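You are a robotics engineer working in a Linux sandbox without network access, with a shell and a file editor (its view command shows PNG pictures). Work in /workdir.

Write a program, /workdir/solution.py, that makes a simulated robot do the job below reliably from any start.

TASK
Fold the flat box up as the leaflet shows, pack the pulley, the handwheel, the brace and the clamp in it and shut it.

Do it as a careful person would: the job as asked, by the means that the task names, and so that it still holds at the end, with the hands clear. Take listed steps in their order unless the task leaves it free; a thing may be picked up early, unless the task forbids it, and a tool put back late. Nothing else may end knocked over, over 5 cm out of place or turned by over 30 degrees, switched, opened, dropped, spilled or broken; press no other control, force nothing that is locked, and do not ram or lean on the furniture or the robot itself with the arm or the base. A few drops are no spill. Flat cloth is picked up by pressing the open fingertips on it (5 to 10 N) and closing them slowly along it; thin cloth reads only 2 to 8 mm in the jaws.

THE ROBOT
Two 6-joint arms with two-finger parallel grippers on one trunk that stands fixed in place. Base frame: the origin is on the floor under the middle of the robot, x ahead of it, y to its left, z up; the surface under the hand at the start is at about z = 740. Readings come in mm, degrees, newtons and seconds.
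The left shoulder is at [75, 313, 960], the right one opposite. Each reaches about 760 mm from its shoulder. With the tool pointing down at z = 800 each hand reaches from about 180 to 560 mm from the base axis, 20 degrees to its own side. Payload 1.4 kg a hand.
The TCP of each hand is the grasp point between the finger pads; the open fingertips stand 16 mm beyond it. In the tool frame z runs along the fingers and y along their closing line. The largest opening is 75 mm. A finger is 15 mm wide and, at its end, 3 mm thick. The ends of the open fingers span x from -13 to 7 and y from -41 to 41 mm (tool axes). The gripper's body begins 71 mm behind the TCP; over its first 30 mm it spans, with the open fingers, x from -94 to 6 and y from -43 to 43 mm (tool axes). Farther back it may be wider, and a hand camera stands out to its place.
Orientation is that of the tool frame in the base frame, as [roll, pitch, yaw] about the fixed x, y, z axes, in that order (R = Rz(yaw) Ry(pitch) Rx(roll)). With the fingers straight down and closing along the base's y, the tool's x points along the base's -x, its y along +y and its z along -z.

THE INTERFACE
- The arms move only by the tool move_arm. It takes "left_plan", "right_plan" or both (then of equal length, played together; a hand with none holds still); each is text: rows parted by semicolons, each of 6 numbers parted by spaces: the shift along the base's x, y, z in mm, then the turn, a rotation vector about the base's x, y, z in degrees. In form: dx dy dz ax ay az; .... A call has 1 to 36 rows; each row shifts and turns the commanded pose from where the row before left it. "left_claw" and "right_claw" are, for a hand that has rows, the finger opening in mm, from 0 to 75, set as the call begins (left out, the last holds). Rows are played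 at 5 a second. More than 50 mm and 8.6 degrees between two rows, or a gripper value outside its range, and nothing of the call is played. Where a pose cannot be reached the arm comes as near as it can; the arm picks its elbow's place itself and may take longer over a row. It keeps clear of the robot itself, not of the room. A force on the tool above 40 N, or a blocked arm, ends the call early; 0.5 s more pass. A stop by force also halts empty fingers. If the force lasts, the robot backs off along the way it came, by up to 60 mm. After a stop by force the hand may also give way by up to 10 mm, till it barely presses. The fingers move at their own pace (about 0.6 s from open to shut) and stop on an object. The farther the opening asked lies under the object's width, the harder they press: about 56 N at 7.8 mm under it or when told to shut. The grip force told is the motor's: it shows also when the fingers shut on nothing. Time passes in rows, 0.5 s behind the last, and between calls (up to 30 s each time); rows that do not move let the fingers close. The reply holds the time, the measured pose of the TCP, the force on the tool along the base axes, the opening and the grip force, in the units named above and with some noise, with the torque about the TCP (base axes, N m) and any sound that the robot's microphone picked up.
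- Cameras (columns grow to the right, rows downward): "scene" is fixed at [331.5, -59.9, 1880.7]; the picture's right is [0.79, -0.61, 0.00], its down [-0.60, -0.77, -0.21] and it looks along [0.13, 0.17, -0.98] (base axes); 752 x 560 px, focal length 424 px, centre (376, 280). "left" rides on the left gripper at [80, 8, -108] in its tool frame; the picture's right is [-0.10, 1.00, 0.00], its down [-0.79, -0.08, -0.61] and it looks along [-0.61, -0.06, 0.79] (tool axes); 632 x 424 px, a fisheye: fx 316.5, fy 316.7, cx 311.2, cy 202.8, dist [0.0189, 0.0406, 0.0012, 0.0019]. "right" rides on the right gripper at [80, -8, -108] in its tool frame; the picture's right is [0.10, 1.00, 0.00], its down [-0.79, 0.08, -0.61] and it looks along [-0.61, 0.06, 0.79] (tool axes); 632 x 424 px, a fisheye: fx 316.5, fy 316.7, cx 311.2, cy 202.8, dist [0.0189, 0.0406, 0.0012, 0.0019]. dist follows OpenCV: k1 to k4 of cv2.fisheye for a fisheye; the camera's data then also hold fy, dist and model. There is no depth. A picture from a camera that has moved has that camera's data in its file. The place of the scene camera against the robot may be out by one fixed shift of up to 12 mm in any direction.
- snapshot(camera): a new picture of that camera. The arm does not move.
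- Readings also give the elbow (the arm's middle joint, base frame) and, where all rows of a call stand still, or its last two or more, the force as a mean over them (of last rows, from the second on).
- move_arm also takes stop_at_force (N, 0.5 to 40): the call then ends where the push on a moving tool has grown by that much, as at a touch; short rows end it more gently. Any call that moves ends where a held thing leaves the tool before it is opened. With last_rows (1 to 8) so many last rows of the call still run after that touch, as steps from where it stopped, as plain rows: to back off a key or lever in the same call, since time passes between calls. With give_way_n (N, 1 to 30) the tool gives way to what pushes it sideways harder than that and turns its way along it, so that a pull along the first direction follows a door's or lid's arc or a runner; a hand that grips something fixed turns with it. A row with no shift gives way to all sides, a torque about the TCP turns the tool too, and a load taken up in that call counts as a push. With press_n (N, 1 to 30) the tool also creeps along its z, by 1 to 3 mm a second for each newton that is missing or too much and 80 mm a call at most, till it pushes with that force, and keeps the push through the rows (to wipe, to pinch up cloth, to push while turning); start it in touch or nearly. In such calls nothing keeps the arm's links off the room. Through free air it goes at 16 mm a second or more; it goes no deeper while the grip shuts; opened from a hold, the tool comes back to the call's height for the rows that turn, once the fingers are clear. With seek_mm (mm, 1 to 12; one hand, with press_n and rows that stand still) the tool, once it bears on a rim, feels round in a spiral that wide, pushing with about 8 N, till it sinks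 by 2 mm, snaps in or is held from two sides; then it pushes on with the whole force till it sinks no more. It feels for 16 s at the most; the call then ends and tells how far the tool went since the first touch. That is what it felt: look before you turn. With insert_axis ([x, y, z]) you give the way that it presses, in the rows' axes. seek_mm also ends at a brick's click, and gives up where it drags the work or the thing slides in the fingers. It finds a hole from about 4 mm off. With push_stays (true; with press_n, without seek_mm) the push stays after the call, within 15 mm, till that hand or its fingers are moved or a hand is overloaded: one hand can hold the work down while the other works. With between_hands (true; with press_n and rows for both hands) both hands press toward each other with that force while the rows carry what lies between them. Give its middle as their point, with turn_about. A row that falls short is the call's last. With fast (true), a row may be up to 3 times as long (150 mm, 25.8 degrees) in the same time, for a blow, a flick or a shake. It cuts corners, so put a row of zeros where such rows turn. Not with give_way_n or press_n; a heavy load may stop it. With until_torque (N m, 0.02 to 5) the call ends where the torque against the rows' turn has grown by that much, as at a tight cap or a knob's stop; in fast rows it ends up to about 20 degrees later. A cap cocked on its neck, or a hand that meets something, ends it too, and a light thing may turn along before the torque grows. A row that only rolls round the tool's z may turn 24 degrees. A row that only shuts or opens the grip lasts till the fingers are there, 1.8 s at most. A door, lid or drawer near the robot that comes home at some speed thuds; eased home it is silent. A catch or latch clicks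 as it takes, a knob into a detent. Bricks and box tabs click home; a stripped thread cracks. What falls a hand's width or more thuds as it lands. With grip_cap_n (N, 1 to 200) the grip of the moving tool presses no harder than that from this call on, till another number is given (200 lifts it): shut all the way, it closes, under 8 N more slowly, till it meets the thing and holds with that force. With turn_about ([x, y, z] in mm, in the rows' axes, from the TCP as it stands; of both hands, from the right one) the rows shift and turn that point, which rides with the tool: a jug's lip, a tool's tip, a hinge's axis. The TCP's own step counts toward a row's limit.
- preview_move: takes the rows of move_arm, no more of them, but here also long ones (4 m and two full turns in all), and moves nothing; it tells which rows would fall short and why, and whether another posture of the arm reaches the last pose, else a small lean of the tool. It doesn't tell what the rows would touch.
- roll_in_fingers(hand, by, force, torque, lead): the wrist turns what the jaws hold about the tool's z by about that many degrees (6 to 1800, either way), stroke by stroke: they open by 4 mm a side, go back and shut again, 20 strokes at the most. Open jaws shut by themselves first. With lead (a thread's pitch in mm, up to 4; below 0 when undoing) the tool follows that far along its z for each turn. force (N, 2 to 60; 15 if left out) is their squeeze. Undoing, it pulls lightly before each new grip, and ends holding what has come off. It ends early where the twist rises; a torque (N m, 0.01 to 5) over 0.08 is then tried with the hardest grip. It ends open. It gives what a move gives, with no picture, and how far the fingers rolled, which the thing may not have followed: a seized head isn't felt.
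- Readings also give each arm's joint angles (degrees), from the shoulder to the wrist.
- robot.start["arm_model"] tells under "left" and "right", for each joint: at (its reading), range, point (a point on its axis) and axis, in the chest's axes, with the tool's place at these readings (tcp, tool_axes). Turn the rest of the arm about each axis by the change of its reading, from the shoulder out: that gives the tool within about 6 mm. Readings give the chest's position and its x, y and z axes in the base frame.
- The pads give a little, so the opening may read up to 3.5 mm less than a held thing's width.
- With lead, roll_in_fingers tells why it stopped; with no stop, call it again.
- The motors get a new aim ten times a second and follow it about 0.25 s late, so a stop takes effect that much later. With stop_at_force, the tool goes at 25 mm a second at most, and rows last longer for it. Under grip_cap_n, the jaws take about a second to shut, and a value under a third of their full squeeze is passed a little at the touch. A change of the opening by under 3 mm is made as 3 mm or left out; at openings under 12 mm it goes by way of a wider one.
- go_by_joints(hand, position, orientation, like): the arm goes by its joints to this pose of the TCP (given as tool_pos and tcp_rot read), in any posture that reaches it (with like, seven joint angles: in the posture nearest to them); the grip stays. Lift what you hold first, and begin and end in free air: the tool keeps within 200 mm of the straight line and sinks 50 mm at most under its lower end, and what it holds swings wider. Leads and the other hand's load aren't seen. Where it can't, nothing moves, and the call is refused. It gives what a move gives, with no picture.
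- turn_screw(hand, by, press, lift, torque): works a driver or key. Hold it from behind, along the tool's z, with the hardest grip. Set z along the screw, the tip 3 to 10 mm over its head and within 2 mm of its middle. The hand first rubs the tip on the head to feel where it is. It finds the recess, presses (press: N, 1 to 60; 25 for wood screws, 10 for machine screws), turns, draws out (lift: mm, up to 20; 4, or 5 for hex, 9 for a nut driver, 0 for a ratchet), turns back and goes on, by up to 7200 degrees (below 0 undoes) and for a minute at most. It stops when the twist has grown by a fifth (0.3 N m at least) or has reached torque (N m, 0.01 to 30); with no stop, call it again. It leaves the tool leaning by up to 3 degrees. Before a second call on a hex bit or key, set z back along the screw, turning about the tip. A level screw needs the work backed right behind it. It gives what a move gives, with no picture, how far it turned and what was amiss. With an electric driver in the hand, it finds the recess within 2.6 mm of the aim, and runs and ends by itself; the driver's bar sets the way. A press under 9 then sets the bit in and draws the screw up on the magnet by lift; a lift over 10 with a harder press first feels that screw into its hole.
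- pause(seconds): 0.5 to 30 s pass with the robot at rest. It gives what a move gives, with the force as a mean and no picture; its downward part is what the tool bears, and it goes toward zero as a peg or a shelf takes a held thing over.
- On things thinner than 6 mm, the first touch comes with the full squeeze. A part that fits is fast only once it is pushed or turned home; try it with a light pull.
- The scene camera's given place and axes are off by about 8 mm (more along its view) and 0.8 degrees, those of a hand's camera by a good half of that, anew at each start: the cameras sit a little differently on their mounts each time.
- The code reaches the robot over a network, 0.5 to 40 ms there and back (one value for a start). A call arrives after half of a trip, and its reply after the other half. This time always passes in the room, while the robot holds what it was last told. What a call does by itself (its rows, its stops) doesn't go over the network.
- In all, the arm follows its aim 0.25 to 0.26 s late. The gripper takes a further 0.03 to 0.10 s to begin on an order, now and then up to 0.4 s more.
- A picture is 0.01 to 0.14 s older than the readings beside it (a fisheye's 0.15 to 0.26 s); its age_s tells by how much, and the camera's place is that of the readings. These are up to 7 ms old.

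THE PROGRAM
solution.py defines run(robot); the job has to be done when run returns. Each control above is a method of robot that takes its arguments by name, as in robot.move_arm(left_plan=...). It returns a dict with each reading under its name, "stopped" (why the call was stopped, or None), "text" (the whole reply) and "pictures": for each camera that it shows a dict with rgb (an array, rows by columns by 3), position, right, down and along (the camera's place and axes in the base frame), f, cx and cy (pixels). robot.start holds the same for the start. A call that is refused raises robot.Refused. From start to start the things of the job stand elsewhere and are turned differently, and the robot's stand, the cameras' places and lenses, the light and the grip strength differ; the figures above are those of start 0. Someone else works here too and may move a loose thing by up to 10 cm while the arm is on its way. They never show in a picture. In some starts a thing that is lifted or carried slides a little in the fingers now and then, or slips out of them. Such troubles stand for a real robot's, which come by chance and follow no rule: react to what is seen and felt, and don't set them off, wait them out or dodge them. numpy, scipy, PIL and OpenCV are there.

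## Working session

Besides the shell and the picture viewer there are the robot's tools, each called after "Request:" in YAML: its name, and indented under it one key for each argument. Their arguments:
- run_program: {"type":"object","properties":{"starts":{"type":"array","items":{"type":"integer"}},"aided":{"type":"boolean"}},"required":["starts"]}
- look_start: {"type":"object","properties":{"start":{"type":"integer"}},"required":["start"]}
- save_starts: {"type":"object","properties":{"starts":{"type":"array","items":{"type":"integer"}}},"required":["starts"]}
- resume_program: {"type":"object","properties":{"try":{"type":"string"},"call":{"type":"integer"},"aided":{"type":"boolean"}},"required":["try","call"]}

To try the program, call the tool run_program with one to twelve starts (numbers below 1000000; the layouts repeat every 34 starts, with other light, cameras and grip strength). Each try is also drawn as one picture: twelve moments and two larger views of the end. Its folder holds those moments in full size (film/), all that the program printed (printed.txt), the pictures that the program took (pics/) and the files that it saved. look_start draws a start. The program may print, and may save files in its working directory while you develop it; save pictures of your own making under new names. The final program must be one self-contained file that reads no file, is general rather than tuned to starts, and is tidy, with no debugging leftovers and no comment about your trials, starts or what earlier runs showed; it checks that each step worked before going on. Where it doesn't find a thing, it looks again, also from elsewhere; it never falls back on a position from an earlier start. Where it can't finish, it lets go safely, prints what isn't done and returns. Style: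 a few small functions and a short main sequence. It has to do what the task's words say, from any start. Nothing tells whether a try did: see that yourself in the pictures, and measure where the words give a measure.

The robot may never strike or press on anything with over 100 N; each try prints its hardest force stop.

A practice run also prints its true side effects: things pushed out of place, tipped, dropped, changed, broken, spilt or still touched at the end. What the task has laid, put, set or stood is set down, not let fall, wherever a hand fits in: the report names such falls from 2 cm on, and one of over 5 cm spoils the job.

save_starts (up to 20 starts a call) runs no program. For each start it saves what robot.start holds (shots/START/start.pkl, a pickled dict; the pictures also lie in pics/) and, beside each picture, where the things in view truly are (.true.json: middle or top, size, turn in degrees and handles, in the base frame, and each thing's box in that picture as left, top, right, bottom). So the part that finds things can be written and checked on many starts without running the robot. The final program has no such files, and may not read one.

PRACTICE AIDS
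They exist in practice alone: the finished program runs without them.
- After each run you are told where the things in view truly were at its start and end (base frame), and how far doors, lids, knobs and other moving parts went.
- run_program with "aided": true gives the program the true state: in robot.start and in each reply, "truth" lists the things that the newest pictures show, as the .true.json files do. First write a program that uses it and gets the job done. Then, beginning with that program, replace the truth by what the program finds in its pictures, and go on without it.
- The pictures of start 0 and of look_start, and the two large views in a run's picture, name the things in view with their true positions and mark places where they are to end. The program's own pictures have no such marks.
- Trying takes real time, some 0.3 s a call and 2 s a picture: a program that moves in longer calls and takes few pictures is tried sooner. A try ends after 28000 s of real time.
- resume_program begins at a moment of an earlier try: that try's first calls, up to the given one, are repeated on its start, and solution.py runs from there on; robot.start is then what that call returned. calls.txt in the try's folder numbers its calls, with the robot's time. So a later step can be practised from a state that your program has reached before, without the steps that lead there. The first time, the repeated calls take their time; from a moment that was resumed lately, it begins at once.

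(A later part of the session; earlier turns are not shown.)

```bash
cd /workdir; cat src/f_survey.py src/g_crease.py
```

```text
# ---------------------------------------------------------------- finding things and sliding the blank

MIDDLE = np.array([0, 70.0, 0])  # of the flat blank
PRESS, PULL = 7, 6  # the fingertips' push onto the card, and along it


def lookouts(job, hand):
    """Pictures of the table: the scene camera's, and then those of a hand's camera from several places."""
    job.home('right')
    job.home('left')
    yield job.picture('scene')
    for heading in SIDE[hand] * np.array([-20, -50, 12]):
        job.fly(hand, ([60, 300 * SIDE[hand], 1000] + 245 * rot(Z, heading) @ X, upright(heading)), 75, 220)
        yield job.picture(hand)


def find_box(job):
    """Finds the box anew, wherever it is; gives the picture that shows it."""
    for pic in lookouts(job, 'right'):
        score = job.belief.search([pic], range(0, 360, 3))
        trace(job, 'search', pic.name, round(score, 2))  # dev
        if score > (0.75 if pic.name == 'scene' else 0.4) and job.belief.match(pic, {}):
            trace_look(job, pic.name + ' ' + job.belief.told)  # dev
            return pic
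    raise Failed('the box is not to be seen')


def calibrate(job, hand, target):
    """Shows a hand's camera the box from several sides, which tells the errors of arm and camera."""
    pics = []
    for turn, lean in ((0, 0), (-65, -18), (65, 18)):
        way = job.heading(hand, target)
        job.hover(hand, job.view(hand, target, (way + turn, way + turn / 2), 150, lean), 75)
        pics.append(job.picture(hand))
        job.belief.fit_fingertips(pics[-1], job.width(hand))
        need(job.belief.fit(pics[-1]) > AGREES, 'the box is not as expected')
        trace_look(job, hand)  # dev
    return pics


def find_parts(job):
    for pic in lookouts(job, 'left'):
        parts = parts_in(job.belief, pic)
        if parts:
            return parts
    raise Failed('the parts are not to be seen')


def map_room(job, pics):
    """Adds what these pictures show to the map of how far each place is from the nearest thing."""
    clutter = clutter_in(job.belief, pics, job.parts)
    room = cv2.distanceTransform(1 - clutter, cv2.DIST_L2, 5) - cv2.distanceTransform(clutter, cv2.DIST_L2, 5)
    job.room = np.minimum(job.room, 4 * room)
    cv2.imwrite('map.png', np.maximum(job.belief.from_above(pics[0], pics[0].data['rgb'])[..., ::-1], (job.room < 0)[..., None] * np.uint8([255, 0, 0]))[::-1, ::-1])  # dev


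def survey(job):
    """Finds the box, the parts, the table's edge and whatever is in the way."""
    find_box(job)
    close_ups = calibrate(job, 'right', MIDDLE[:2])
    job.home('right')
    overviews = [job.belief.picture('scene', job.robot.start['pictures']['scene']), job.picture('scene')]
    job.belief.fit(overviews[0])
    job.edge, job.parts = front_edge(job.belief, overviews), find_parts(job)
    map_room(job, overviews + close_ups)
    trace(job, 'edge', job.edge, 'parts', np.mean(list(job.parts.values()), 0))  # dev


def calibrate_left(job):
    job.home('right')
    calibrate(job, 'left', (0, -80))


def footprint(job, extra=()):
    """Points of the box that lie low, and extra ones, in the box frame."""
    points = (job.box.rims()[0][::3] - job.box.centre) @ job.box.R
    return np.array([*points[points[:, 2] < 25, :2], *extra])


def placed(poses, points):
    """Where points of the box lie, as x + iy, for poses (x, y, yaw) of it."""
    return poses[..., :1] + 1j * poses[..., 1:2] + np.exp(1j * np.radians(poses[..., 2:])) * (points @ [1, 1j])


def room_at(job, spots):
    return map_coordinates(job.room, [spots.real / 4, (spots.imag + 800) / 4], order=1, mode='nearest')


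def crowding(job, poses, points, gap=12):
    """For poses of the box, how much nearer than a gap these points of it come to what else is there."""
    return (np.maximum(gap - room_at(job, placed(poses, points)), 0) ** 2).sum(-1)


class Place(NamedTuple):
    """Where the box is wanted, so that both arms reach what they work on."""
    x: float
    y: float
    yaw: float
    inset: float  # how far inside the table's edge it has to be
    extra: tuple = ()  # more points of the box frame that need room
    give: tuple = (0, 1, 0)  # how x, y and yaw go together where it has to keep clear of something


def free_pose(job, place):
    """The free pose that is nearest to a wanted place."""
    aside = np.arange(-240, 121, 4)
    poses = place[:3] + np.outer(aside, place.give)
    poses[:, 0] = np.maximum(poses[:, 0], job.edge + place.inset)
    return poses[(5 * crowding(job, poses, footprint(job, place.extra)) + aside ** 2 / 4).argmin()]


def pivot_for(turn):
    """The point to turn the blank about; for a small turn it is nearer to the left arm."""
    return MIDDLE if abs(turn) > 55 else -45 * Y


def overhang(job, poses):
    """How much the blank's middle, at these poses, is too near to the table's edge or the robot."""
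    return max(max(job.edge + 50, 275) - placed(poses, MIDDLE[None, :2]).real.min(), 0)


def room_to_turn(job, goal):
    """The shift that gives the blank room to turn on its way to a goal."""
    here, points = job.belief.x[PLACE], footprint(job)
    turn = wrap(goal[2] - here[2])
    turns = np.array([[*((rot(Z, here[2]) - rot(Z, here[2] + angle)) @ pivot_for(turn))[:2], angle]
                      for angle in np.linspace(0, turn, 12)])
    least_x = max(job.edge + 40, 260) + min(1.1 * abs(turn), 58)

    def cost(shift):
        poses = here + [*shift, 0] + turns
        x, y = job.box(*pivot_for(turn))[:2] + shift
        unfit = max(np.hypot(x - 60, y - 300) - 665, np.hypot(x - 60, y + 300) - 510, 0)
        rest = np.array([*(goal - poses[-1])[:2], 0])
        way = np.r_[np.linspace(here, poses[0], 5)[1:-1], poses, np.linspace(poses[-1], poses[-1] + rest, 4)[1:]]
        return (2 * crowding(job, way, points, 40).mean() + 2 * unfit ** 2 + 5 * max(least_x - x, 0) ** 2
                + 100 * overhang(job, poses) ** 2 + np.abs(shift).sum() + 200 * any(shift) + np.abs(rest).sum() / 2)
    return min(product(range(-240, 121, 20), range(-200, 241, 40)), key=cost)


def stroke(job, ways, claw):
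    """Presses the card down with the fingertips and draws it along a way, with one hand or both."""
    for hand, way in ways.items():
        (job.approach if hand == 'right' else job.hover)(hand, way[0].by(35 * Z), claw)
    poses = {}
    for hand, way in ways.items():
        job.move(hand, [way[0].by(5 * Z)])
        steps = np.diff([touch.point for touch in way], axis=0)
        pulls = PULL * steps / np.linalg.norm(steps, axis=1, keepdims=True)
        touches = [way[0]] * 5 + [touch.pushing(*pull) for touch, pull in zip(way, [pulls[0], *pulls])] + [way[-1]]
        poses[hand] = [job.command(hand, touch.by(5 * Z)) for touch in touches]
    job.play(poses, 8, 8, 0, press_n=PRESS, insert_axis=[0, 0, -1])
    trace(job, job.now['text'][:400].replace('\n', ' | ') if job.now['stopped'] else '')  # dev
    job.aim.update({hand: job.reading(hand) for hand in ways})
    job.play({hand: [(job.aim[hand][0] + 60 * Z, job.aim[hand][1])] for hand in ways}, 12, 8, 0)


def spin(job, turn):
    """Turns the blank, with the fingertips of the hands on either side of the point that it turns about."""
    def way(hand, lean):
        half = np.sign(turn) * min(0.55 * abs(turn) + 3.5, 33)  # the fingertips slip and give a little
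        arc = np.linspace(-half, half, 6) + 88 - job.box.yaw
        spots = [pivot_for(turn) + 3 * Z + 122 * SIDE[hand] * rot(Z, angle) @ X for angle in arc]
        return [Touch(spot, rot(Z, job.heading(hand, spot[:2])) @ rot(Y, -lean) @ DOWN) for spot in spots]
    job.home('right')
    stroke(job, {hand: way(*job.choose(hand, product([hand], (10, 0, 20, -12, 30, -24, 43)), way, 10)) for hand in SIDE}, 0)
    job.home('left')
    find_box(job)


def drag(job, shift):
    """Shifts the blank, with both fingertips of the right hand on its floor."""
    shift = np.array([*shift, 0.0])
    shift = job.box.R.T @ (shift + overhang(job, job.belief.x[PLACE] + shift) * X)

    def way(spot, lean, angle, flip):
        touch = Plane(spot, (rot(Z, 90 + angle) @ shift)[:2] / np.linalg.norm(shift), flip, lean)(0, 3, 0)
        return [touch.by(k * shift) for k in (0, 0.5, 1)]
    spots = (0, 35), (-55, 35), (55, 35), (0, -40), (0, 180)
    options = product(spots, (0, 15, -15, 28, -28), (0, 30, -30, 60, -60), (1, -1))
    best = job.choose('right', options, lambda *option: [t.by(z * Z) for t in way(*option) for z in (0, 110)], 12)
    stroke(job, {'right': way(*best)}, 66)
    job.belief.x[PLACE] += job.box.R @ shift
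    job.belief.loosen(PLACE, np.array([8, 8, 4]) * (1 + np.linalg.norm(shift) / 150))
    job.hover('right', job.view('right', (0, 40), range(0, 360, 45)))
    job.look('right')


def brush_back(job, place, way):
    """Brushes a cloth back along a way, if it has come off its place on the table along with the blank."""
    heading = np.degrees(np.arctan2(way[1], way[0])) - job.box.yaw
    for rounds_left in (3, 2, 1, 0):
        job.hover('right', job.view('right', job.spot(place - 110 * way)[:2], heading + np.array([0, 30, -30])), 60)
        pic = job.look('right')
        strayed = np.argwhere(coloured_cells(job.belief, pic) * (job.room > 40)) * 4 - [0, 800]
        strayed = strayed[np.linalg.norm(strayed - (place - 70 * way), axis=1) < 120]
        trace(job, 'strayed', len(strayed), len(strayed) and room_at(job, strayed @ [1, 1j]).max())  # dev
        if len(strayed) < 25 or not rounds_left:
            return map_room(job, [pic])
        start = strayed.mean(0) + way * (((strayed - strayed.mean(0)) @ way).min() - 25)
        end = start + way * (15 + room_at(job, strayed @ [1, 1j]).max())

        def touches(lean):
            R = rot(Z, heading) @ rot(Y, -lean) @ DOWN
            return [Touch(job.spot(at) + z * Z, R) for at, z in ((start, 60), (start, 8), (end, 8), (end - 25 * way, 70))]
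        path = touches(*job.choose('right', product((15, 30, 0, 45)), touches))
        job.hover('right', path[0])
        job.move('right', path[1:], step=8)
        job.belief.loosen(PLACE, [10, 10, 3])


def pull_clear(job):
    """Draws the blank straight away from anything that touches it."""
    here, points = job.belief.x[PLACE], footprint(job)
    spots = placed(here, points)
    touched = spots[room_at(job, spots) < 6]

    def cost(shift):
        return crowding(job, np.linspace(here, here + shift, 8), points, 50).mean() + 200 * overhang(job, here + shift - 15 * X)
    if len(touched):
        shift = min((rot(Z, angle) @ X * 120 for angle in range(0, 360, 10)), key=cost)[:2]
        drag(job, shift)
        brush_back(job, np.array([touched.real.mean(), touched.imag.mean()]), -shift / 120)


def slide(job, goal):
    """Slides the flat blank on the table to a pose."""
    job.home('left')
    for _ in range(16):
        miss = goal - job.belief.x[PLACE]
        trace(job, 'slide', job.belief.x[PLACE], job.box(*MIDDLE)[:2], goal, job.robot.place())  # dev
        if abs(wrap(miss[2])) > 6:
            shift = room_to_turn(job, goal)
            if any(shift):
                drag(job, shift)
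            else:
                spin(job, wrap(miss[2]))
        elif abs(miss[0]) > 12 or abs(miss[1]) > 20:
            drag(job, miss[:2])
        else:
            return
    raise Failed('the blank does not slide into place')


# ---------------------------------------------------------------- the side walls

WALL = 48.2  # from a side's hinge to its edge


def pin(job, x, y, force, width=75):
    """Presses the card down with both left fingertips, as near to a spot as they reach; gives the touch."""
    def pressed(nearer, heading):
        R = rot(Z, heading) @ rot(X, 43) @ upright(90)
        return [Touch((x, y - nearer, 3.5), R, (0, -force / 7, -force)), Touch((x, y - nearer, 45) - 20 * R[:, 2], R)]
    touch, above = pressed(*job.choose('left', product(range(0, 121, 20), (0, 12, 24)), pressed))
    job.approach('left', above, width)
    job.move('left', [touch.pushing(0, 0, 0), touch])
    need(job.push('left')[2] < -0.4 * force, 'the hand does not hold the card down')
    return touch


def unpin(job, touch):
    job.move('left', [touch.pushing(0, 0, 0), Touch(touch.point - 40 * touch.R[:, 2] + 50 * Z, touch.R)], step=15)
    job.home('left')


def bite(job, at, steepest):
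    """Prises the edge of a flat panel up with one finger while the other holds the card down; tells whether it did."""
    def pinned(pitch, width):
        return at(inner, level, pitch, -width / 2, (-7, -18))

    def let_go():
        job.move('right', [at(inner, 3, 0, -33, (0, -6)), at(inner, 3, 0, -37.5), at(inner + 2, 22, -4, -37.5)], 75, step=8)
    gap, pitch = 3.5, -4
    for _ in range(4):
        outer, inner = WALL + gap, WALL + gap - 75
        job.move('right', [at(outer, 15, pitch, 37.5), at(outer, 4, pitch, 37.5), at(outer, 0, pitch, 37.5, (0, -2))]
                 + [at(inner, 5.5, pitch, -37.5, (0, -force), 15.5) for force in (9, 16)], step=6)
        before = at.tip(job, 'right', 37.5)[0]
        level = 5.5 - np.clip((23 + job.push('right')[2]) / 4, -4, 2.5)
        job.move('right', [at(inner, level, pitch, -width / 2, (-1, -16), width / 2 - 26) for width in np.linspace(75, 68, 9)],
                 55, cap=10)
        if job.grip('right') > 4:
            break
        stuck = before - at.tip(job, 'right', job.width('right') / 2)[0] < 8
        pitch, gap = (pitch + 1.2, gap - 1) if stuck else (pitch - 1, gap + 2)
        let_go()
    else:
        return False
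    inner, held = at.tip(job, 'right', -job.width('right') / 2)[0] + 1, 0
    for goal, squeeze in ((4, 7), (10, 10), (14, 6), (20, 9))[:4 if steepest > 14 else 3]:
        width = job.width('right')
        job.move('right', [pinned(pitch + (goal - pitch) * k, width - k) for k in (0.25, 0.5, 0.75, 1)], width - squeeze, cap=15)
        pitch, level = goal, level - np.clip((21 + job.push('right')[2]) / 5, -2, 2)
        held += job.grip('right') > 3
    let_go()
    return held >= 2


def on_panel(at, angle, outward, push):
    """The touch of the outer finger on the back of a panel that stands at this angle."""
    c, s = np.cos(np.radians(angle)), np.sin(np.radians(angle))
    pitch = np.interp(angle, [45, 90, 120], [-outward, -min(outward, 5), 0])
    force = push * np.interp(angle, [120, 170], [-1, -0.2]), push * np.interp(angle, [105, 170], [0, -1])
    if angle < 90:
        deep = min(np.interp(angle, [45, 90], [11, 0.31 * WALL]), WALL * s - 1)
        return at(WALL * c + 1.5 + deep * np.tan(np.radians(pitch)), 1.5 + WALL * s - deep, pitch, 30, force)
    return at(0.69 * WALL * c + 1.5 * s, 1.5 + 0.69 * WALL * s - 1.5 * c, pitch, 30, force)


def felt_angle(job, at):
    """The angle of the panel that the outer finger pushes."""
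    x, z = at.tip(job, 'right', job.width('right') / 2)
    if x > 0:
        return np.degrees(np.arccos(min((x - 1.5) / WALL, 1)))
    return np.degrees(np.arctan2(z - 1.5, x) - 3 / np.hypot(x, z))


def push_over(job, at, outward, angle, top=138):
    """Pushes a panel whose edge is off the table up and over to the top angle; gives the angle that it will keep."""
    push = 8
    job.move('right', [at(WALL + 10, 20, -outward, 30), on_panel(at, angle, outward, 0).by(7 * at.way + 3 * Z)], 60, step=8)
    at.origin[2] += np.clip(-(job.push('right')[2] + 1) / 3, 0, 4)  # the finger may be on the table already
    beside = on_panel(at, angle, outward, 0)
    job.move('right', [beside.by(5 * at.way), beside, on_panel(at, angle, outward, push)], step=5)
    for _ in range(12):
        goal = min(angle + 28, top)
        angles = np.linspace(angle, goal, 4)[1:]
        job.move('right', [on_panel(at, a, outward, push) for a in angles], step=4, turn=4, hold=1)
        angle = felt_angle(job, at)
        trace(job, 'push', round(goal), round(push, 1), 'felt', round(angle), 'g', job.grip('right'), job.robot.changes(), job.robot.place())  # dev
        if angle > top - 4 or job.grip('right') < 0.5:
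            break
        push = np.clip(push + np.clip((goal - angle) / 9, -4, 2), 4.5, 14)
    held = job.grip('right') > 0.5
    if held:
        job.wait(10)
    back = [on_panel(at, a, outward, 0) for a in np.linspace(angle, 0.5 * angle, 5)]
    job.move('right', back + [back[-1].by(60 * Z)], step=12)
    return 0.64 * (angle - 10) if held else 12


def measure_fold(job, name, hinge, way):
    """Looks at a panel from inside the box, which shows steep angles, and if it is low from above its hinge."""
    along = np.degrees(np.arctan2(way[1], way[0])) + np.array([90, -90])
    job.belief.loosen(PLACE, [3, 3, 2])
    for inside, claw in ((115, 0), (10, 75)):
        job.hover('right', job.view('right', hinge - inside * way, along), claw)
        job.look('right', {name: range(0, 125, 5)})
        if job.box.fold[name] > 65:
            return


def fold_side(job, name):
    """Folds a flat side so far over that it springs back to nearly upright."""
    way = np.array(PANELS[name][2])
    hinge = 96.5 * way + [0, 45]

    def reach(outward, steepest, lean, flip):
        at = Plane(hinge, way, flip, lean)
        return [at(WALL - 71, 3, steepest, -30, (-7, -18)), at(WALL, 25, -outward, 30, (-8, 0)), at(-25, 15, 0, 30)]
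    options = product((12, 8, 4, 0), (20, 14), -way[0] * np.array([18, 10, 0, -10]), (1, -1))
    outward, steepest, lean, flip = job.choose('right', options, reach, 4)
    at = Plane(hinge, way, flip, lean)
    for _ in range(4):
        angle = job.box.fold[name]
        if angle >= 76:
            return
        job.home('right')
        held = pin(job, -38 * way[0], -60, 22)
        job.approach('right', at(WALL + 10, 25 + angle / 2, -8, 37.5), 75)
        at.origin[2] += job.feel('right', at(WALL - 66, 4.2, 5, -37.5))
        trace(job, 'level', at.origin[2].round(1))  # dev
        job.move('right', [at(WALL + 10, 18, -4, 37.5)])
        if angle > 28 or all(bite(job, at, steepest) for _ in range(2)):
            job.belief.expect({name: push_over(job, at, outward, max(angle, 12))}, 8)
        unpin(job, held)
        measure_fold(job, name, hinge, way)
        trace(job, name, round(job.box.fold[name]), 'truly', job.robot.folds().get(name))  # dev
    need(job.box.fold[name] >= 70, f'the {name} does not stay up')
```

```bash
cd /workdir; cat src/h_walls.py src/i_lid.py
```

```text
# ---------------------------------------------------------------- ears and the double front wall

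FRONT = Plane((0, 0), (0, 1), -1, 0)  # the left hand's plane, its camera toward the robot


def bend(job, name, at, top, rest, early=0):
    """Takes a panel by its faces and swings it to the top angle, from which it springs back to the rest angle.

    at(angle, back) is the right hand's touch on the panel, drawn back by so much.
    """
    if job.box.fold[name] > 20:
        with suppress(Failed):
            job.look('right', {name: range(0, 100, 5)})
    angle = max(job.box.fold[name], 0)
    job.belief.expect({name: rest / 2}, 15)  # the best guess if it gets away
    job.move('right', [at(angle, 52), at(angle)], step=14)
    job.move('right', [at(max(angle, early))], 0, hold=3)
    need(1 < job.width('right') < 5, f'the {name} is not in the fingers')
    swung = job.move('right', [at(a) for a in np.linspace(max(angle, early), top, 17)[1:]], hold=1)
    trace(job, name, 'top', job.robot.changes(), job.robot.place())  # dev
    need(swung and 1 < job.width('right') < 5, f'the {name} has not followed the fingers')
    job.wait(10)
    job.move('right', [at(a) for a in np.linspace(top, rest, 8)[1:]])
    job.move('right', [at(rest), at(rest), at(rest, 56)], 30, step=15)
    job.belief.expect({name: rest - 2}, 4)
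    job.belief.loosen(PLACE, [3, 3, 1])


def fold_ear(job, name):
    """Swings an ear inward about its upright hinge while the left hand holds the blank down."""
    side, point, (_, half), _ = PANELS[name]
    end = np.sign(point[0])

    def swing(lean, early, stand, heading):
        T = rot(-end * Y, max(job.box.fold[side], stand) - 88)

        def at(angle, back=0):
            reach = [0.1 * end * back, 0, 29 + back] + 42 * half * rot(Z, end * half * angle) @ Y
            return Touch([96.5 * end, 81 * half, 1.5] + T @ reach,
                         T @ rot(Z, end * half * max(angle, early)) @ rot(end * X, lean) @ upright(heading))
        return at
    away = -10 if name == 'near front ear' else 0  # the lean that takes the gripper past the left hand
    options = sorted(product((0, -10, 10, -20, 20), (0, 15, 30), (80, 90), (90, -90)),
                     key=lambda o: abs(o[0] - away) / 20 + o[1] / 30 + o[2] / 15)
    option = job.choose('right', options, lambda *o: [swing(*o)(0, 52), swing(*o)(85, 56), *map(swing(*o), range(0, 153, 19))], 4)
    job.home('right')
    held = pin(job, *((-65 * end, -170) if half < 0 else (0, -100)), 12, 42)
    at, early = swing(*option), option[1]
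    job.approach('right', at(job.box.fold[name], 52), 60)
    bend(job, name, at, *((154, 94) if half > 0 else (146, 85)), early)
    unpin(job, held)
    job.belief.loosen(ANGLES[FOLDS.index(side)], 2)


# the planes in which each hand may take a wall by its faces: the near side wall, and the double front wall
HOLDS = {'right': [((96.5, 50), (1, 0), 1, lean) for lean in (-30, -20, -10, 0)],
         'left': [((x, -80.7), (0, -1), 1, lean) for lean, x in product((0, -12, -24, -32, -39), (0, 25, 50))]}


def wall_touches(*plane):
    """The touches by which a hand comes down to a wall, holds it, and leaves it."""
    return [Plane(*plane)(x, z, 0) for x, z in ((10, 80), (10, 18), (0, 18), (6, 80))]


def hold_wall(job, hand, plane=None):
    """Takes a wall by its faces; gives the touch."""
    above, beside, touch, _ = wall_touches(*plane or job.choose(hand, HOLDS[hand], wall_touches))
    job.approach(hand, above, 56)
    job.move(hand, [beside, touch], step=14)
    job.move(hand, [touch], 0, hold=3)
    thinnest, thickest = (1, 5) if hand == 'right' else (6, 14)
    need(thinnest < job.width(hand) < thickest, 'the wall is not in the fingers')
    return touch


def let_wall_go(job, hand, touch):
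    job.move(hand, [touch])
    job.move(hand, [touch, touch, touch.by(62 * Z)], 40, step=14)


def carry(job, hand, goal):
    """Lifts the box a little by a wall and sets it down at a pose, or as near to it as one hold allows."""
    def poses(share):
        here = job.belief.x[PLACE]
        return np.linspace(here, here + share * np.r_[(goal - here)[:2], wrap(goal[2] - here[2])], 7)

    def touches(share, plane):
        return [job.riding(touch, pose) for touch in wall_touches(*plane) for pose in poses(share)[::3]]
    job.home(OTHER[hand])
    share, plane = job.choose(hand, product((1, 0.6, 0.35), HOLDS[hand]), touches, 3)
    touch, way = hold_wall(job, hand, plane), poses(share)
    job.move(hand, [job.riding(touch.by(15 * Z), pose) for pose in way], step=12, turn=4, hold=1)
    job.belief.x[PLACE] = way[-1]
    let_wall_go(job, hand, touch)
    job.belief.loosen(PLACE, [5, 5, 3])
    job.look(hand)


def sweep_up(job, hand, wall, raised, under, top):
    """Slips shut fingers under a flat panel while the other hand raises the box, and sweeps the panel up to an angle.

    under(angle, out) is the fingers' touch under the panel, so far out toward its edge.
    """
    holder, outside = OTHER[hand], under(0, 45)
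    job.approach(hand, outside.by(60 * Z), 0)
    job.move(hand, [outside.by(20 * Z)], step=14, other=[raised])
    job.move(hand, [outside, under(0)], step=12)
    job.move(hand, [under(4), under(8)], other=[wall, wall.pushing(0, 0, -14)])
    trace(job, 'under', job.robot.changes(), job.robot.place())  # dev
    job.move(hand, [under(angle) for angle in np.linspace(8, top, 13)[1:]], step=14, hold=1)
    trace(job, 'sweep', job.robot.changes(), job.robot.place())  # dev
    job.wait(10)
    job.move(hand, [*(under(k * top) for k in (0.85, 0.7, 0.55, 0.4)), under(0.3 * top, 35)], step=14)
    let_wall_go(job, holder, wall)
    job.home(holder)
    job.belief.loosen(PLACE, [4, 4, 1.5])


def raise_front(job):
    """Sweeps the front panel upright, so that it stays half way up."""
    def under(angle, out=0):
        c, s = np.cos(np.radians(angle)), np.sin(np.radians(angle))
        return FRONT(-84 - (80 + out) * c, max((80 + out) * s - 3 * c, 0) + 8 * c * c, 55 - angle / 15, 0, (2 * s, 2 * s * c))
    if job.box.fold['front'] < 35:
        wall = hold_wall(job, 'right')
        sweep_up(job, 'left', wall, wall.by(42 * Z), under, 95)
        job.hover('left', job.view('left', (0, -90), (0, 180, 30, 150)))
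        job.belief.loosen(ANGLES[[FOLDS.index('rim'), FOLDS.index('inner')]], 3)
        job.look('left', {'front': range(0, 95, 5)})
        job.home('left')
    need(job.box.fold['front'] > 35, 'the front wall does not stay up')


def on_inner(at, wall, angle, along, pitch, width, push, inward=0):
    """The touch of the inner finger on the inner wall, along from the top of the front wall, at these angles of both."""
    wall, angle = np.radians([wall, angle])
    normal = np.array([np.sin(angle), np.cos(angle)])
    y, z = [-84 - 48.5 * np.cos(wall) - along * np.cos(angle), 3 + 48.5 * np.sin(wall) + along * np.sin(angle)] - 3 * normal
    return at(y, z, pitch, width / 2, push * normal + [inward, 0])


ROLL = [[(65, 70, 36, 48, 30, 1)],
        [(70, 75, 36, 46, 46, 1)] * 2,
        [(72, 77, 36, 45, 62, 1)] * 2,
        [(90, 95, 42, 45, 62, 4), (90, 120, 41, 42, 62, 6), (88, 145, 39, 38, 62, 6)],
        [(82, 160, 38, 34, 62, 6), (78, 177, 37, 28, 52, 6)],
        [(78, 200, 36, 18, 42, 7, 2)],
        [(80, 225, 35, 10, 33, 7, 5)]]


def seat_tabs(job, at, heard):
    """Squeezes the inner wall against the outer one, and strokes it down with less and less squeeze till its tabs click."""
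    job.move('left', [at(-52, 10, 0, 18)], 36, step=8)
    job.move('left', [at(-60, 10, 0, 13), at(-66, 12, -4, 10), at(-76, 17, -8, 5)], 0, step=8, hold=3)
    if 6 < job.width('left') < 14:
        job.move('left', [at(-76, 22, 0, 5)], 0, cap=14, hold=3)
        for squeeze, z in ((14, 18), (10, 15), (7, 12), (4, 9)):
            if job.clicks == heard:
                job.move('left', [at(-76, z, 0, 5, (0, -squeeze))], 0, cap=squeeze, step=2, hold=3)
    job.move('left', [at(-61, 12, 0, 20)], 40, hold=3)


def press_rim(job):
    """Presses on the top of the double wall with the back of a finger."""
    touch = FRONT(-38, 36, 48)
    job.hover('left', touch.by(45 * Z), 0, 80)
    job.move('left', [touch, touch.pushing(0, 0, -20)], step=8, hold=2)
    trace(job, 'rim', job.push('left'), job.clicks, job.robot.changes(), job.robot.place())  # dev
    job.move('left', [touch, touch.by(45 * Z)])


def roll_front(job):
    """Rolls the inner wall over the ears and down into the box, and presses it till its tabs click."""
    wall, angle, heard = hold_wall(job, 'right'), job.box.fold['front'], job.clicks
    at = job.plane('left', lambda at: [at(-76, 17, -8, 5), at(-52, 10, 0, 18), at(-61, 80, 0, 20)])
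    first = on_inner(at, angle, angle, 36, 50, 30, 0)
    job.approach('left', first.by([0, -45, 5]), 30)
    job.move('left', [first.by([0, -30, -6]), first])
    for stage in ROLL:
        job.move('left', [on_inner(at, *place) for place in stage], stage[-1][4], step=8)
        trace(job, 'roll', job.robot.changes(), job.robot.place())  # dev
    job.move('left', [at(-66, 21, 3, 11, (2, -4))], 22, step=8)
    for _ in range(6):
        seat_tabs(job, at, heard)
        job.move('left', [at(-61, 80, 0, 20)], step=20)
        press_rim(job)
        if job.clicks > heard:
            break
        job.move('left', [at(-61, 80, 0, 20), at(-61, 12, 0, 20)], 40, step=14)
    let_wall_go(job, 'right', wall)
    job.home('right')
    need(job.clicks > heard, 'the tabs of the front wall have not clicked')
    job.belief.locked = {name: 89.5 for name in FOLDS if re.search('front|rim|inner|side', name)}
    job.belief.expect(job.belief.locked, 1.5)
    job.hover('left', job.view('left', (0, -60), (0, 180, 30, 150)))
    job.belief.loosen(PLACE, [4, 4, 1.5])
    job.look('left')


# ---------------------------------------------------------------- back wall and lid

def lid_point(back, lid, along):
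    """y and z of the point of the lid that lies along from its hinge, with back wall and lid at these angles."""
    a, b = np.radians([back, back + lid])
    return np.array([84 + 48 * np.cos(a) + along * np.cos(b), 1.5 + 48 * np.sin(a) + along * np.sin(b)])


def look_at_lid(job):
    """Looks at back wall and lid from the side; gives how far the lid is from lying shut."""
    job.belief.loosen(PLACE, [3, 3, 1])
    job.hover('right', job.view('right', (30, 110), (180, 210, 150, 240), 240), 75)
    job.look('right', {'back': range(0, 95, 5), 'lid': range(-5, 100, 5)})
    return 180 - job.box.fold['back'] - job.box.fold['lid']


def raise_lid(job):
    """Sweeps the lid up with the back wall, so far that both stay well off the table."""
    def sweep(at):
        def under(angle, out=0):
            y, z = lid_point(min(0.84 * angle, 90), max(0.16 * angle, angle - 90), 173 + out)
            return at(y, z + max(7 - angle, 0), -52)
        return under
    if job.box.fold['back'] < 30:
        at = job.plane('right', lambda at: [sweep(at)(0, 45).by(60 * Z), *map(sweep(at), range(0, 121, 20))])
        job.home('right')
        wall, tip = hold_wall(job, 'left'), rot(X, 10)
        sweep_up(job, 'right', wall, Touch(wall.point + [0, -3, 2], tip @ wall.R), sweep(at), 120)
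        job.belief.expect({'back': 42, 'lid': 10}, 6)
        look_at_lid(job)
    need(job.box.fold['back'] > 30, 'the back wall does not stay up')


def astride(job, name, folds, point, way, camera):
    """The touch with a panel between the fingers at these folds; point and the tool's axes are given on the flat blank."""
    origin, R = Box([0, 0, 0, *{**job.box.fold, **folds}.values()]).frames[name]
    return Touch(origin + R @ point - TABLE * Z, R @ np.c_[camera, np.cross(way, camera), way])


def bend_on_lid(job, name, swing, options, top, rest):
    """Bends a panel of the raised lid, in the best of some ways, while the left hand holds the box."""
    job.home('right')
    wall = hold_wall(job, 'left')
    look_at_lid(job)
    at = swing(*job.choose('right', options, lambda *o: [swing(*o)(0, 52), swing(*o)(rest, 35), *map(swing(*o), np.linspace(0, top, 6))]))
    job.hover('right', at(job.box.fold[name], 52), 60)
    bend(job, name, at, top, rest)
    let_wall_go(job, 'left', wall)


def fold_wing(job, name):
    """Swings a wing inward, taken from the lid's upper end; the lid is raised meanwhile as the arm needs it."""
    end = np.sign(PANELS[name][1][0])

    def swing(tilt, rise):
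        def at(angle, back=0):
            folds = {name: angle, 'back': job.box.fold['back'] + 5 + rise * min(angle / 93, 1)}
            return astride(job, name, folds, [119.5 * end, 253 + back, 0], -R @ Y, -end * R @ X)
        R = rot(Z, -end * tilt)
        return at
    bend_on_lid(job, name, swing, product((10, 20, 0) if end > 0 else (30, 20, 45, 10), (0, 15, 35)), 155, 93)


def fold_flap(job):
    """Bends the flap part way in, and lowers the lid a little for the last of it."""
    def swing(tilt, flip):
        def at(angle, back=0):
            folds = {'flap': angle, 'back': job.box.fold['back'] - max(angle - 58, 0) / 2.5}
            return astride(job, 'flap', folds, [0, 304 + back, 0], -R @ Y, flip * R @ X)
        R = rot(Z, tilt)
        return at
    bend_on_lid(job, 'flap', swing, product((0, 15, -15, 30, -30), (1, -1)), 100, 58)
    job.home('right')


def behind_lid(at, back, lid, along, pitch=50, force=(0, 0)):
    """The touch of the upper of the open fingers on the lid's outside."""
    slope = np.radians(back + lid)
    y, z = lid_point(back, lid, along) + 4 * np.array([np.sin(slope), -np.cos(slope)])
    return at(y, z - 1, -pitch, -37.5, force)


def bracing(at, push):
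    """The touch with the lower finger high on the back wall, where the upper one keeps the lid two thirds down."""
    return at(87, 40, -37, 37.5, (-push, -1))


def on_corner(at, lid, flap, push=0):
    """The touch of the half open left fingers astride the lid's front edge, one tip on the lid and one on the flap."""
    c, s = np.cos(np.radians(90 + lid + flap)), np.sin(np.radians(90 + lid + flap))
    y, z = lid_point(90, lid, 158) + [25 * c + 1.5 * s, 25 * s - 1.5 * c]
    pitch = np.degrees(np.arcsin(25 / 32 * np.sin(np.radians(flap)))) + lid - 90
    return at(y, z, max(pitch, 8), -16, (push, -1))


def on_lid(at, lid, pitch, push):
    """The touch of the farther of the half open left fingers on the lid."""
    y, z = lid_point(90, lid, 131)
    return at(y, z + 1, pitch, 16, (0, -push))


def lower_lid(job):
    """Pushes the back wall upright and the lid well down while the left fingers stop the box; gives the right hand's plane."""
    back, lid = job.box.fold['back'], job.box.fold['lid']
    stages = [(back, lid, 135, 50), (50, 5, 120, 50), (60, 10, 105, 50), (75, 12, 90, 50), (85, 15, 80, 50),
              (90, 22, 75, 50), (90, 35, 72, 46), (90, 48, 69, 41)]

    def way(at):
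        return [behind_lid(at, max(a, back), max(b, lid), along, pitch) for a, b, along, pitch in stages] + [bracing(at, 0)]
    at = job.plane('right', lambda at: [way(at)[0].by([0, 60, 10]), *way(at)[::2]])
    stop = FRONT(-86, 36, 50)
    job.approach('left', stop.by([0, -45, 40]), 0)
    job.move('left', [stop.by(-12 * Y), stop])
    job.hover('right', way(at)[0].by([0, 70, 0]), 75)
    job.move('right', way(at), step=8, hold=1)
    trace(job, 'low', job.robot.changes(), job.robot.place())  # dev
    job.move('left', [stop.by(-50 * Y)])
    job.belief.expect({'back': 88, 'lid': 58, 'near back ear': 90, 'far back ear': 90}, 4)
    job.belief.loosen(PLACE, [2, 5, 1.5])
    job.belief.loosen(ANGLES[FOLDS.index('flap')], 5)
    return at


def tuck_in(job):
    """Lowers the lid, bends its flap inward with a left finger, tucks it in and presses the lid home."""
    behind = lower_lid(job)
    job.hover('left', FRONT(-135, 135, 35), 32)
    job.look('left')
    job.move('right', [bracing(behind, 1)], hold=1)
    trace(job, 'brace', job.robot.changes(), job.robot.place())  # dev
    at = job.plane('left', lambda at: [on_corner(at, 70, 120, 7), on_lid(at, 81, -5, 2), on_lid(at, 91, -8, 6)])
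    corners = [on_corner(at, lid, job.box.fold['flap']) for lid in (50, 57, 64, 70)]
    job.move('left', [corners[0].by([0, -35, 10]), *corners], step=8, hold=1)
    trace(job, 'take', job.robot.changes(), job.robot.place())  # dev
    for flap, push in ((78, 2), (100, 5), (120, 7)):
        job.move('left', [on_corner(at, 70, flap, push)], step=5, hold=1, other=[bracing(behind, push)])
        trace(job, 'die', job.robot.changes(), job.robot.place())  # dev
    job.move('left', [on_corner(at, 75, 115, 7), on_corner(at, 79.5, 108, 5)], step=4, hold=1)
    need(job.push('left')[2] > -12, 'the flap does not go in')
    trace(job, 'tuck', job.robot.changes(), job.robot.place())  # dev
    job.move('left', [on_lid(at, 80, 25, 2), on_lid(at, 80, 10, 2), on_lid(at, 81, -5, 2)], step=6, hold=1)
    trace(job, 'out', job.robot.changes(), job.robot.place())  # dev
    job.move('left', [on_lid(at, 91, -8, 6)], step=4, hold=1)
    trace(job, 'home', job.robot.changes(), job.robot.place())  # dev
    job.wait(10)
    job.move('right', [bracing(behind, 0).by(shift) for shift in ([0, 8, 5], [0, 50, 70])], step=12)
    job.move('left', [on_lid(at, 88, -8, 0), on_lid(at, 88, 0, 0).by([0, -30, 60])], step=8)
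    job.belief.expect({'back': 88, 'lid': 92, 'flap': 88, 'near wing': 90, 'far wing': 90}, 3)


def press_lid(job):
    """Presses on the front of a lid that is tucked in."""
    touch = FRONT(-55, 51, 30)
    job.home('right')
    job.hover('left', touch.by(50 * Z), 0)
    job.move('left', [touch, touch.pushing(0, 0, -8)], step=6, hold=8)
    job.move('left', [touch, touch.by(50 * Z)])


def shut(job):
    """Shuts the lid, and sees that it stays shut."""
    for rounds_left in (2, 1, 0):
        job.home('left')
        gape = look_at_lid(job)
        trace(job, 'gape', round(gape, 1), job.robot.folds().get('back', 0) + job.robot.folds().get('lid', 0))  # dev
        if gape < 1.5 or not rounds_left:
            break
        (press_lid if gape < 12 else tuck_in)(job)
    need(gape < 5, 'the lid does not stay shut')
```

```bash
cd /workdir; cat src/j_pack.py src/k_main.py; cat dev/sum.py
```

```text
# ---------------------------------------------------------------- packing

# a part seen from above, as a test on points x + iy around its middle
SHAPES = {
    'pulley': lambda z: abs(z) < 21,
    'handwheel': lambda z: abs(z) < 19.5 + 2.5 * np.cos(6 * np.angle(z)),
    'brace': lambda z: (np.maximum(abs(z.real), abs(z.imag)) < 20) & (z.real + z.imag < 7),
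    'clamp': lambda z: (abs(z) < 13) | (abs(z.real) < 23) & (abs(z.imag) < 3.5),
    'on edge': lambda z: (abs(z.real) < 21) & (abs(z.imag) < 10),
}
# where a part may be taken: the point between the fingers, their closing direction, its tolerance, the width
GRIPS = {
    'pulley': [((0, 0, 0), angle, 7, 42) for angle in range(0, 180, 15)],
    'handwheel': [((0, 0, 0), angle, 12, 40) for angle in (30, 90, 150)],
    'brace': [((0, -15, 0), 0, 10, 40), ((-15, 0, 0), 90, 10, 40)],
    'clamp': [((0, 0, 0), 90, 30, 26), ((0, 0, 0), 0, 4, 46)],
    'on edge': [((0, 0, 0), 90, 20, 18)],
}
BEDS = {'pulley': (-42, 29), 'handwheel': (42, 29), 'brace': (44, -25), 'clamp': (-42, -25)}


class Sighting(NamedTuple):
    score: float
    shape: str
    middle: tuple
    turn: float


def sighting(job, part):
    """What the left hand's camera shows of a part near where it was last seen."""
    pic, near, grid = job.picture('left'), job.parts[part], np.arange(-80, 81.0)
    z, colour = grid[:, None] + 1j * grid, coloured_like(pic, part)
    layers = [np.dstack([near[0] + z.real, near[1] + z.imag, np.full(z.shape, TABLE + h)]) for h in (5, 21)]
    seen = np.minimum(*(pic.read(colour, job.belief.project(pic, layer)) for layer in layers))

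    def match(name, turn):
        shape = SHAPES[name](z[50:-50, 50:-50] * np.exp(-1j * np.radians(turn))).astype(np.float32)
        _, score, _, (j, i) = cv2.minMaxLoc(cv2.matchTemplate(seen, 2 * shape - 1, cv2.TM_CCORR))
        return Sighting(score / shape.sum() - 0.15 * (name != part), name, (near[0] + i - 50, near[1] + j - 50), turn)
    best = max(match(name, turn) for name in (part, 'on edge') for turn in range(0, 360, 3))
    trace(job, part, np.round(best.score, 2), best.shape, np.round(best.middle), best.turn, job.robot.T.get(part, {}).get('centre'))  # dev
    if best.score < 0.3:
        return None
    job.parts[part] = best.middle
    return best


def look_near(job, part):
    spot = job.spot(job.parts[part])[:2]
    job.hover('left', job.view('left', spot, job.heading('left', spot) + np.array([0, -30, 30])), 75)
    return sighting(job, part)


def find_part(job, part):
    """Looks at a part where it was last seen, and if it is not there, wherever its colour shows."""
    last = job.parts[part]
    elsewhere = (spot for pic in lookouts(job, 'left')
                 for spot in sorted(spots_of(job.belief, pic, part), key=lambda spot: np.linalg.norm(spot - last))[:1])
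    for job.parts[part] in chain([last], elsewhere):
        seen = look_near(job, part)
        if seen:
            return seen
    job.parts[part] = last
    raise Failed(f'the {part} is not to be seen')


def plan_grip(job, part, seen):
    """The touches that take a part and set it level on its bed in the box, and its width between the fingers."""
    here, turn = job.spot(seen.middle), seen.turn - job.box.yaw
    others = np.array([job.spot(place) for name, place in job.parts.items() if name != part])

    def touches(point, angle, width, tilt, heading):
        lies, laid, R = rot(Z, turn), rot(Z, heading - angle), upright(angle) @ rot(Y, -tilt)
        return [Touch(here + lies @ point + (8 + tilt / 12) * Z, lies @ R),
                Touch([*BEDS[part], 9 + tilt / 12] + laid @ point / 2, laid @ R)]
    options = []
    for (point, along, tolerance, width), off, flip in product(GRIPS[seen.shape], (0, 0.5, -0.5, 1, -1), (90, -90)):
        angle = along + off * tolerance + flip
        twist = abs(wrap(turn + angle - job.heading('left', here[:2])))
        fingers = [here + rot(Z, turn) @ (point + rot(Z, angle) @ Y * k * (width / 2 + 12)) for k in (1, -1)]
        crowded = sum(np.maximum(34 - np.linalg.norm(others - finger, axis=1), 0).sum() for finger in fingers)
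        cost = 15 * abs(off) + twist / 5 + 100 / tolerance + 10 * crowded
        options += [(cost + 1.5 * tilt + heading / 2, (point, angle, width, tilt, heading))
                    for tilt, heading in product((0, 10, 20, 30, 40), (90, 110)) if twist < 115]
    best = job.choose('left', [option for _, option in sorted(options)],
                      lambda *option: [touch.by(z * Z) for touch in touches(*option) for z in (0, 62)], 9)
    return *touches(*best), best[2]


def packed(job, part):
    x, y, _ = job.spot(job.parts[part])
    return abs(x) < 80 and -62 < y < 68


def take_part(job, part, seen):
    """Grips a part that may be moved meanwhile; gives the touches at which it is taken and to be laid."""
    for _ in range(4):
        before = seen.middle
        job.hover('left', plan_grip(job, part, seen)[0].by(55 * Z), 75, 75)
        seen = sighting(job, part)
        need(seen, f'the {part} has gone')
        if np.hypot(*np.subtract(seen.middle, before)) < 8:
            break
    take, lay, width = plan_grip(job, part, seen)
    job.move('left', [take.by(55 * Z), take.by(20 * Z), take], width + 22, step=12, hold=1)
    job.move('left', [take], 0, hold=3)
    if abs(job.width('left') - width) > 8:
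        job.move('left', [take, take, take.by(55 * Z)], 75)
        raise Failed(f'the {part} is not in the fingers')
    return take, lay


def set_down(job, touch):
    job.move('left', [touch.by(60 * Z), touch.by(15 * Z), touch], hold=1)
    trace(job, 'laid', job.width('left'), job.push('left'))  # dev
    job.move('left', [touch], job.width('left') + 12, hold=3)
    job.move('left', [touch.by(60 * Z)], step=15)


def pack(job, part):
    """Takes a part from wherever it lies and sets it down in the box, unless it is seen to lie there."""
    for _ in range(3):
        seen = find_part(job, part)
        if packed(job, part):
            return
        take, lay = take_part(job, part, seen)
        job.move('left', [take.by(55 * Z)], step=12)
        try:
            job.hover('left', lay.by(60 * Z), height=80)
        except Failed:
            job.hover('left', take.by(60 * Z), height=80)
            set_down(job, take)
            raise
        need(job.width('left') > 10, f'the {part} has slipped out of the fingers')
        with suppress(Failed):
            job.look('left')
        job.parts[part] = job.box(*BEDS[part], 0)[:2]
        set_down(job, lay)
    raise Failed(f'the {part} does not get into the box')


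def check_packing(job):
    for part in PARTS:
        pack(job, part)


# ---------------------------------------------------------------- the job

FIRST = Place(345, -200, 180, 60)
INSIDE = Place(410, -200, 180, 172)
EARS = Place(365, -220, 180, 92, tuple((x, -235) for x in (-40, 0, 40, 90)))
LEFT = Place(360, -80, 180, 92, ((-40, 440), (40, 440)))
TURNED = Place(458, -80, 131, 110, give=(0.12, 1, 0.13))
STEPS = [(None, survey), (None, pull_clear), (FIRST, calibrate_left),
         (FIRST, fold_side, 'far side'), (INSIDE, fold_side, 'near side'),
         *((EARS, fold_ear, f'{end} {half} ear') for half in ('front', 'back') for end in ('far', 'near')),
         (EARS, raise_front), (LEFT, roll_front), (LEFT, raise_lid),
         (TURNED, fold_wing, 'far wing'), (TURNED, fold_wing, 'near wing'), (LEFT, fold_flap), (LEFT, press_rim),
         *((LEFT, pack, part) for part in PARTS), (LEFT, check_packing), (LEFT, shut)]


def bring(job, place):
    """Brings the box to a place unless it is there."""
    if place not in job.places:
        job.places[place] = free_pose(job, place)
    for _ in range(6):
        miss = job.places[place] - job.belief.x[PLACE]
        if abs(miss[0]) < 14 and abs(miss[1]) < 30 and abs(wrap(miss[2])) < 8:
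            return
        if job.box.fold['near side'] > 65:
            carry(job, 'left' if job.belief.locked else 'right', job.places[place])
        else:
            slide(job, job.places[place])
    raise Failed('the box does not get to its place')


def withdraw(job):
    """Lets go of what the hands hold or press, and takes them clear of the box."""
    for hand in ('right', 'left'):
        p, R = job.reading(hand)
        if p[2] < TABLE + 150 or job.width(hand) > 1 and job.grip(hand) > 3:
            grip = {hand + '_claw': min(job.width(hand) + 20, 75), 'grip_cap_n': 200}
            job.play({hand: [(p, R)] * 3 + [(p - 45 * R[:, 2] + 25 * Z, R)]}, 12, 8, 0, **grip)
    for hand in SIDE:
        with suppress(Failed):
            job.home(hand, 240)
    for hand in SIDE:
        job.home(hand, 240)


def attempt(job, place, step, *what):
    """Does a step; after a mishap it clears the hands, finds the box anew and tries again."""
    trouble = None
    for _ in range(5):
        try:
            if trouble:
                withdraw(job)
                find_box(job)
            if place:
                bring(job, place)
            return step(job, *what)
        except (Failed, job.robot.Refused) as mishap:
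            trouble = mishap
            print(f'{title(step, *what)}: {trouble}')
            trace(job, 'MISHAP', title(step, *what), trouble, job.robot.changes(), job.robot.place())  # dev
    raise Failed(trouble)


def title(step, *what):
    return ' '.join([step.__name__.replace('_', ' '), *what])


def run(robot):
    job, todo = Job(robot), list(STEPS)
    try:
        while todo:
            attempt(job, *todo[0])
            todo.pop(0)
    except Failed:
        print('Not done:', ', '.join(title(*step[1:]) for step in todo))
    try:
        withdraw(job)
    except (Failed, robot.Refused) as trouble:
        print('The hands are not clear:', trouble)
import sys, glob, re, ast
# summary of runs: python3 dev/sum.py 094 [more]
for pat in sys.argv[1:]:
  for d in sorted(glob.glob('/workdir/runs/%s*' % pat)):
    try: L = open(d + '/log.txt').read().split('\n')
    except Exception: print(d, 'no log'); continue
    last = [l for l in L if '==' in l][-1:] or ['']
    t = re.search(r't=(\d+)', last[0]); F = re.search(r'\{.*\}', last[0])
    F = ' '.join('%s=%d' % (''.join(w[0] for w in k.split()) if ' ' in k else k, v) for k, v in ast.literal_eval(F[0]).items()) if F else ''
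    print(d.split('/')[-1], 'DONE' if any('ALL DONE' in l for l in L) else 'NOT DONE', t and t[1], F)
    for i, l in enumerate(L):
        if re.search('MISHAP|FAILED|STOP', l): print('    ', l[:170])
        if 'CRASH' in l: print('\n'.join(L[i:][-5:]))
```

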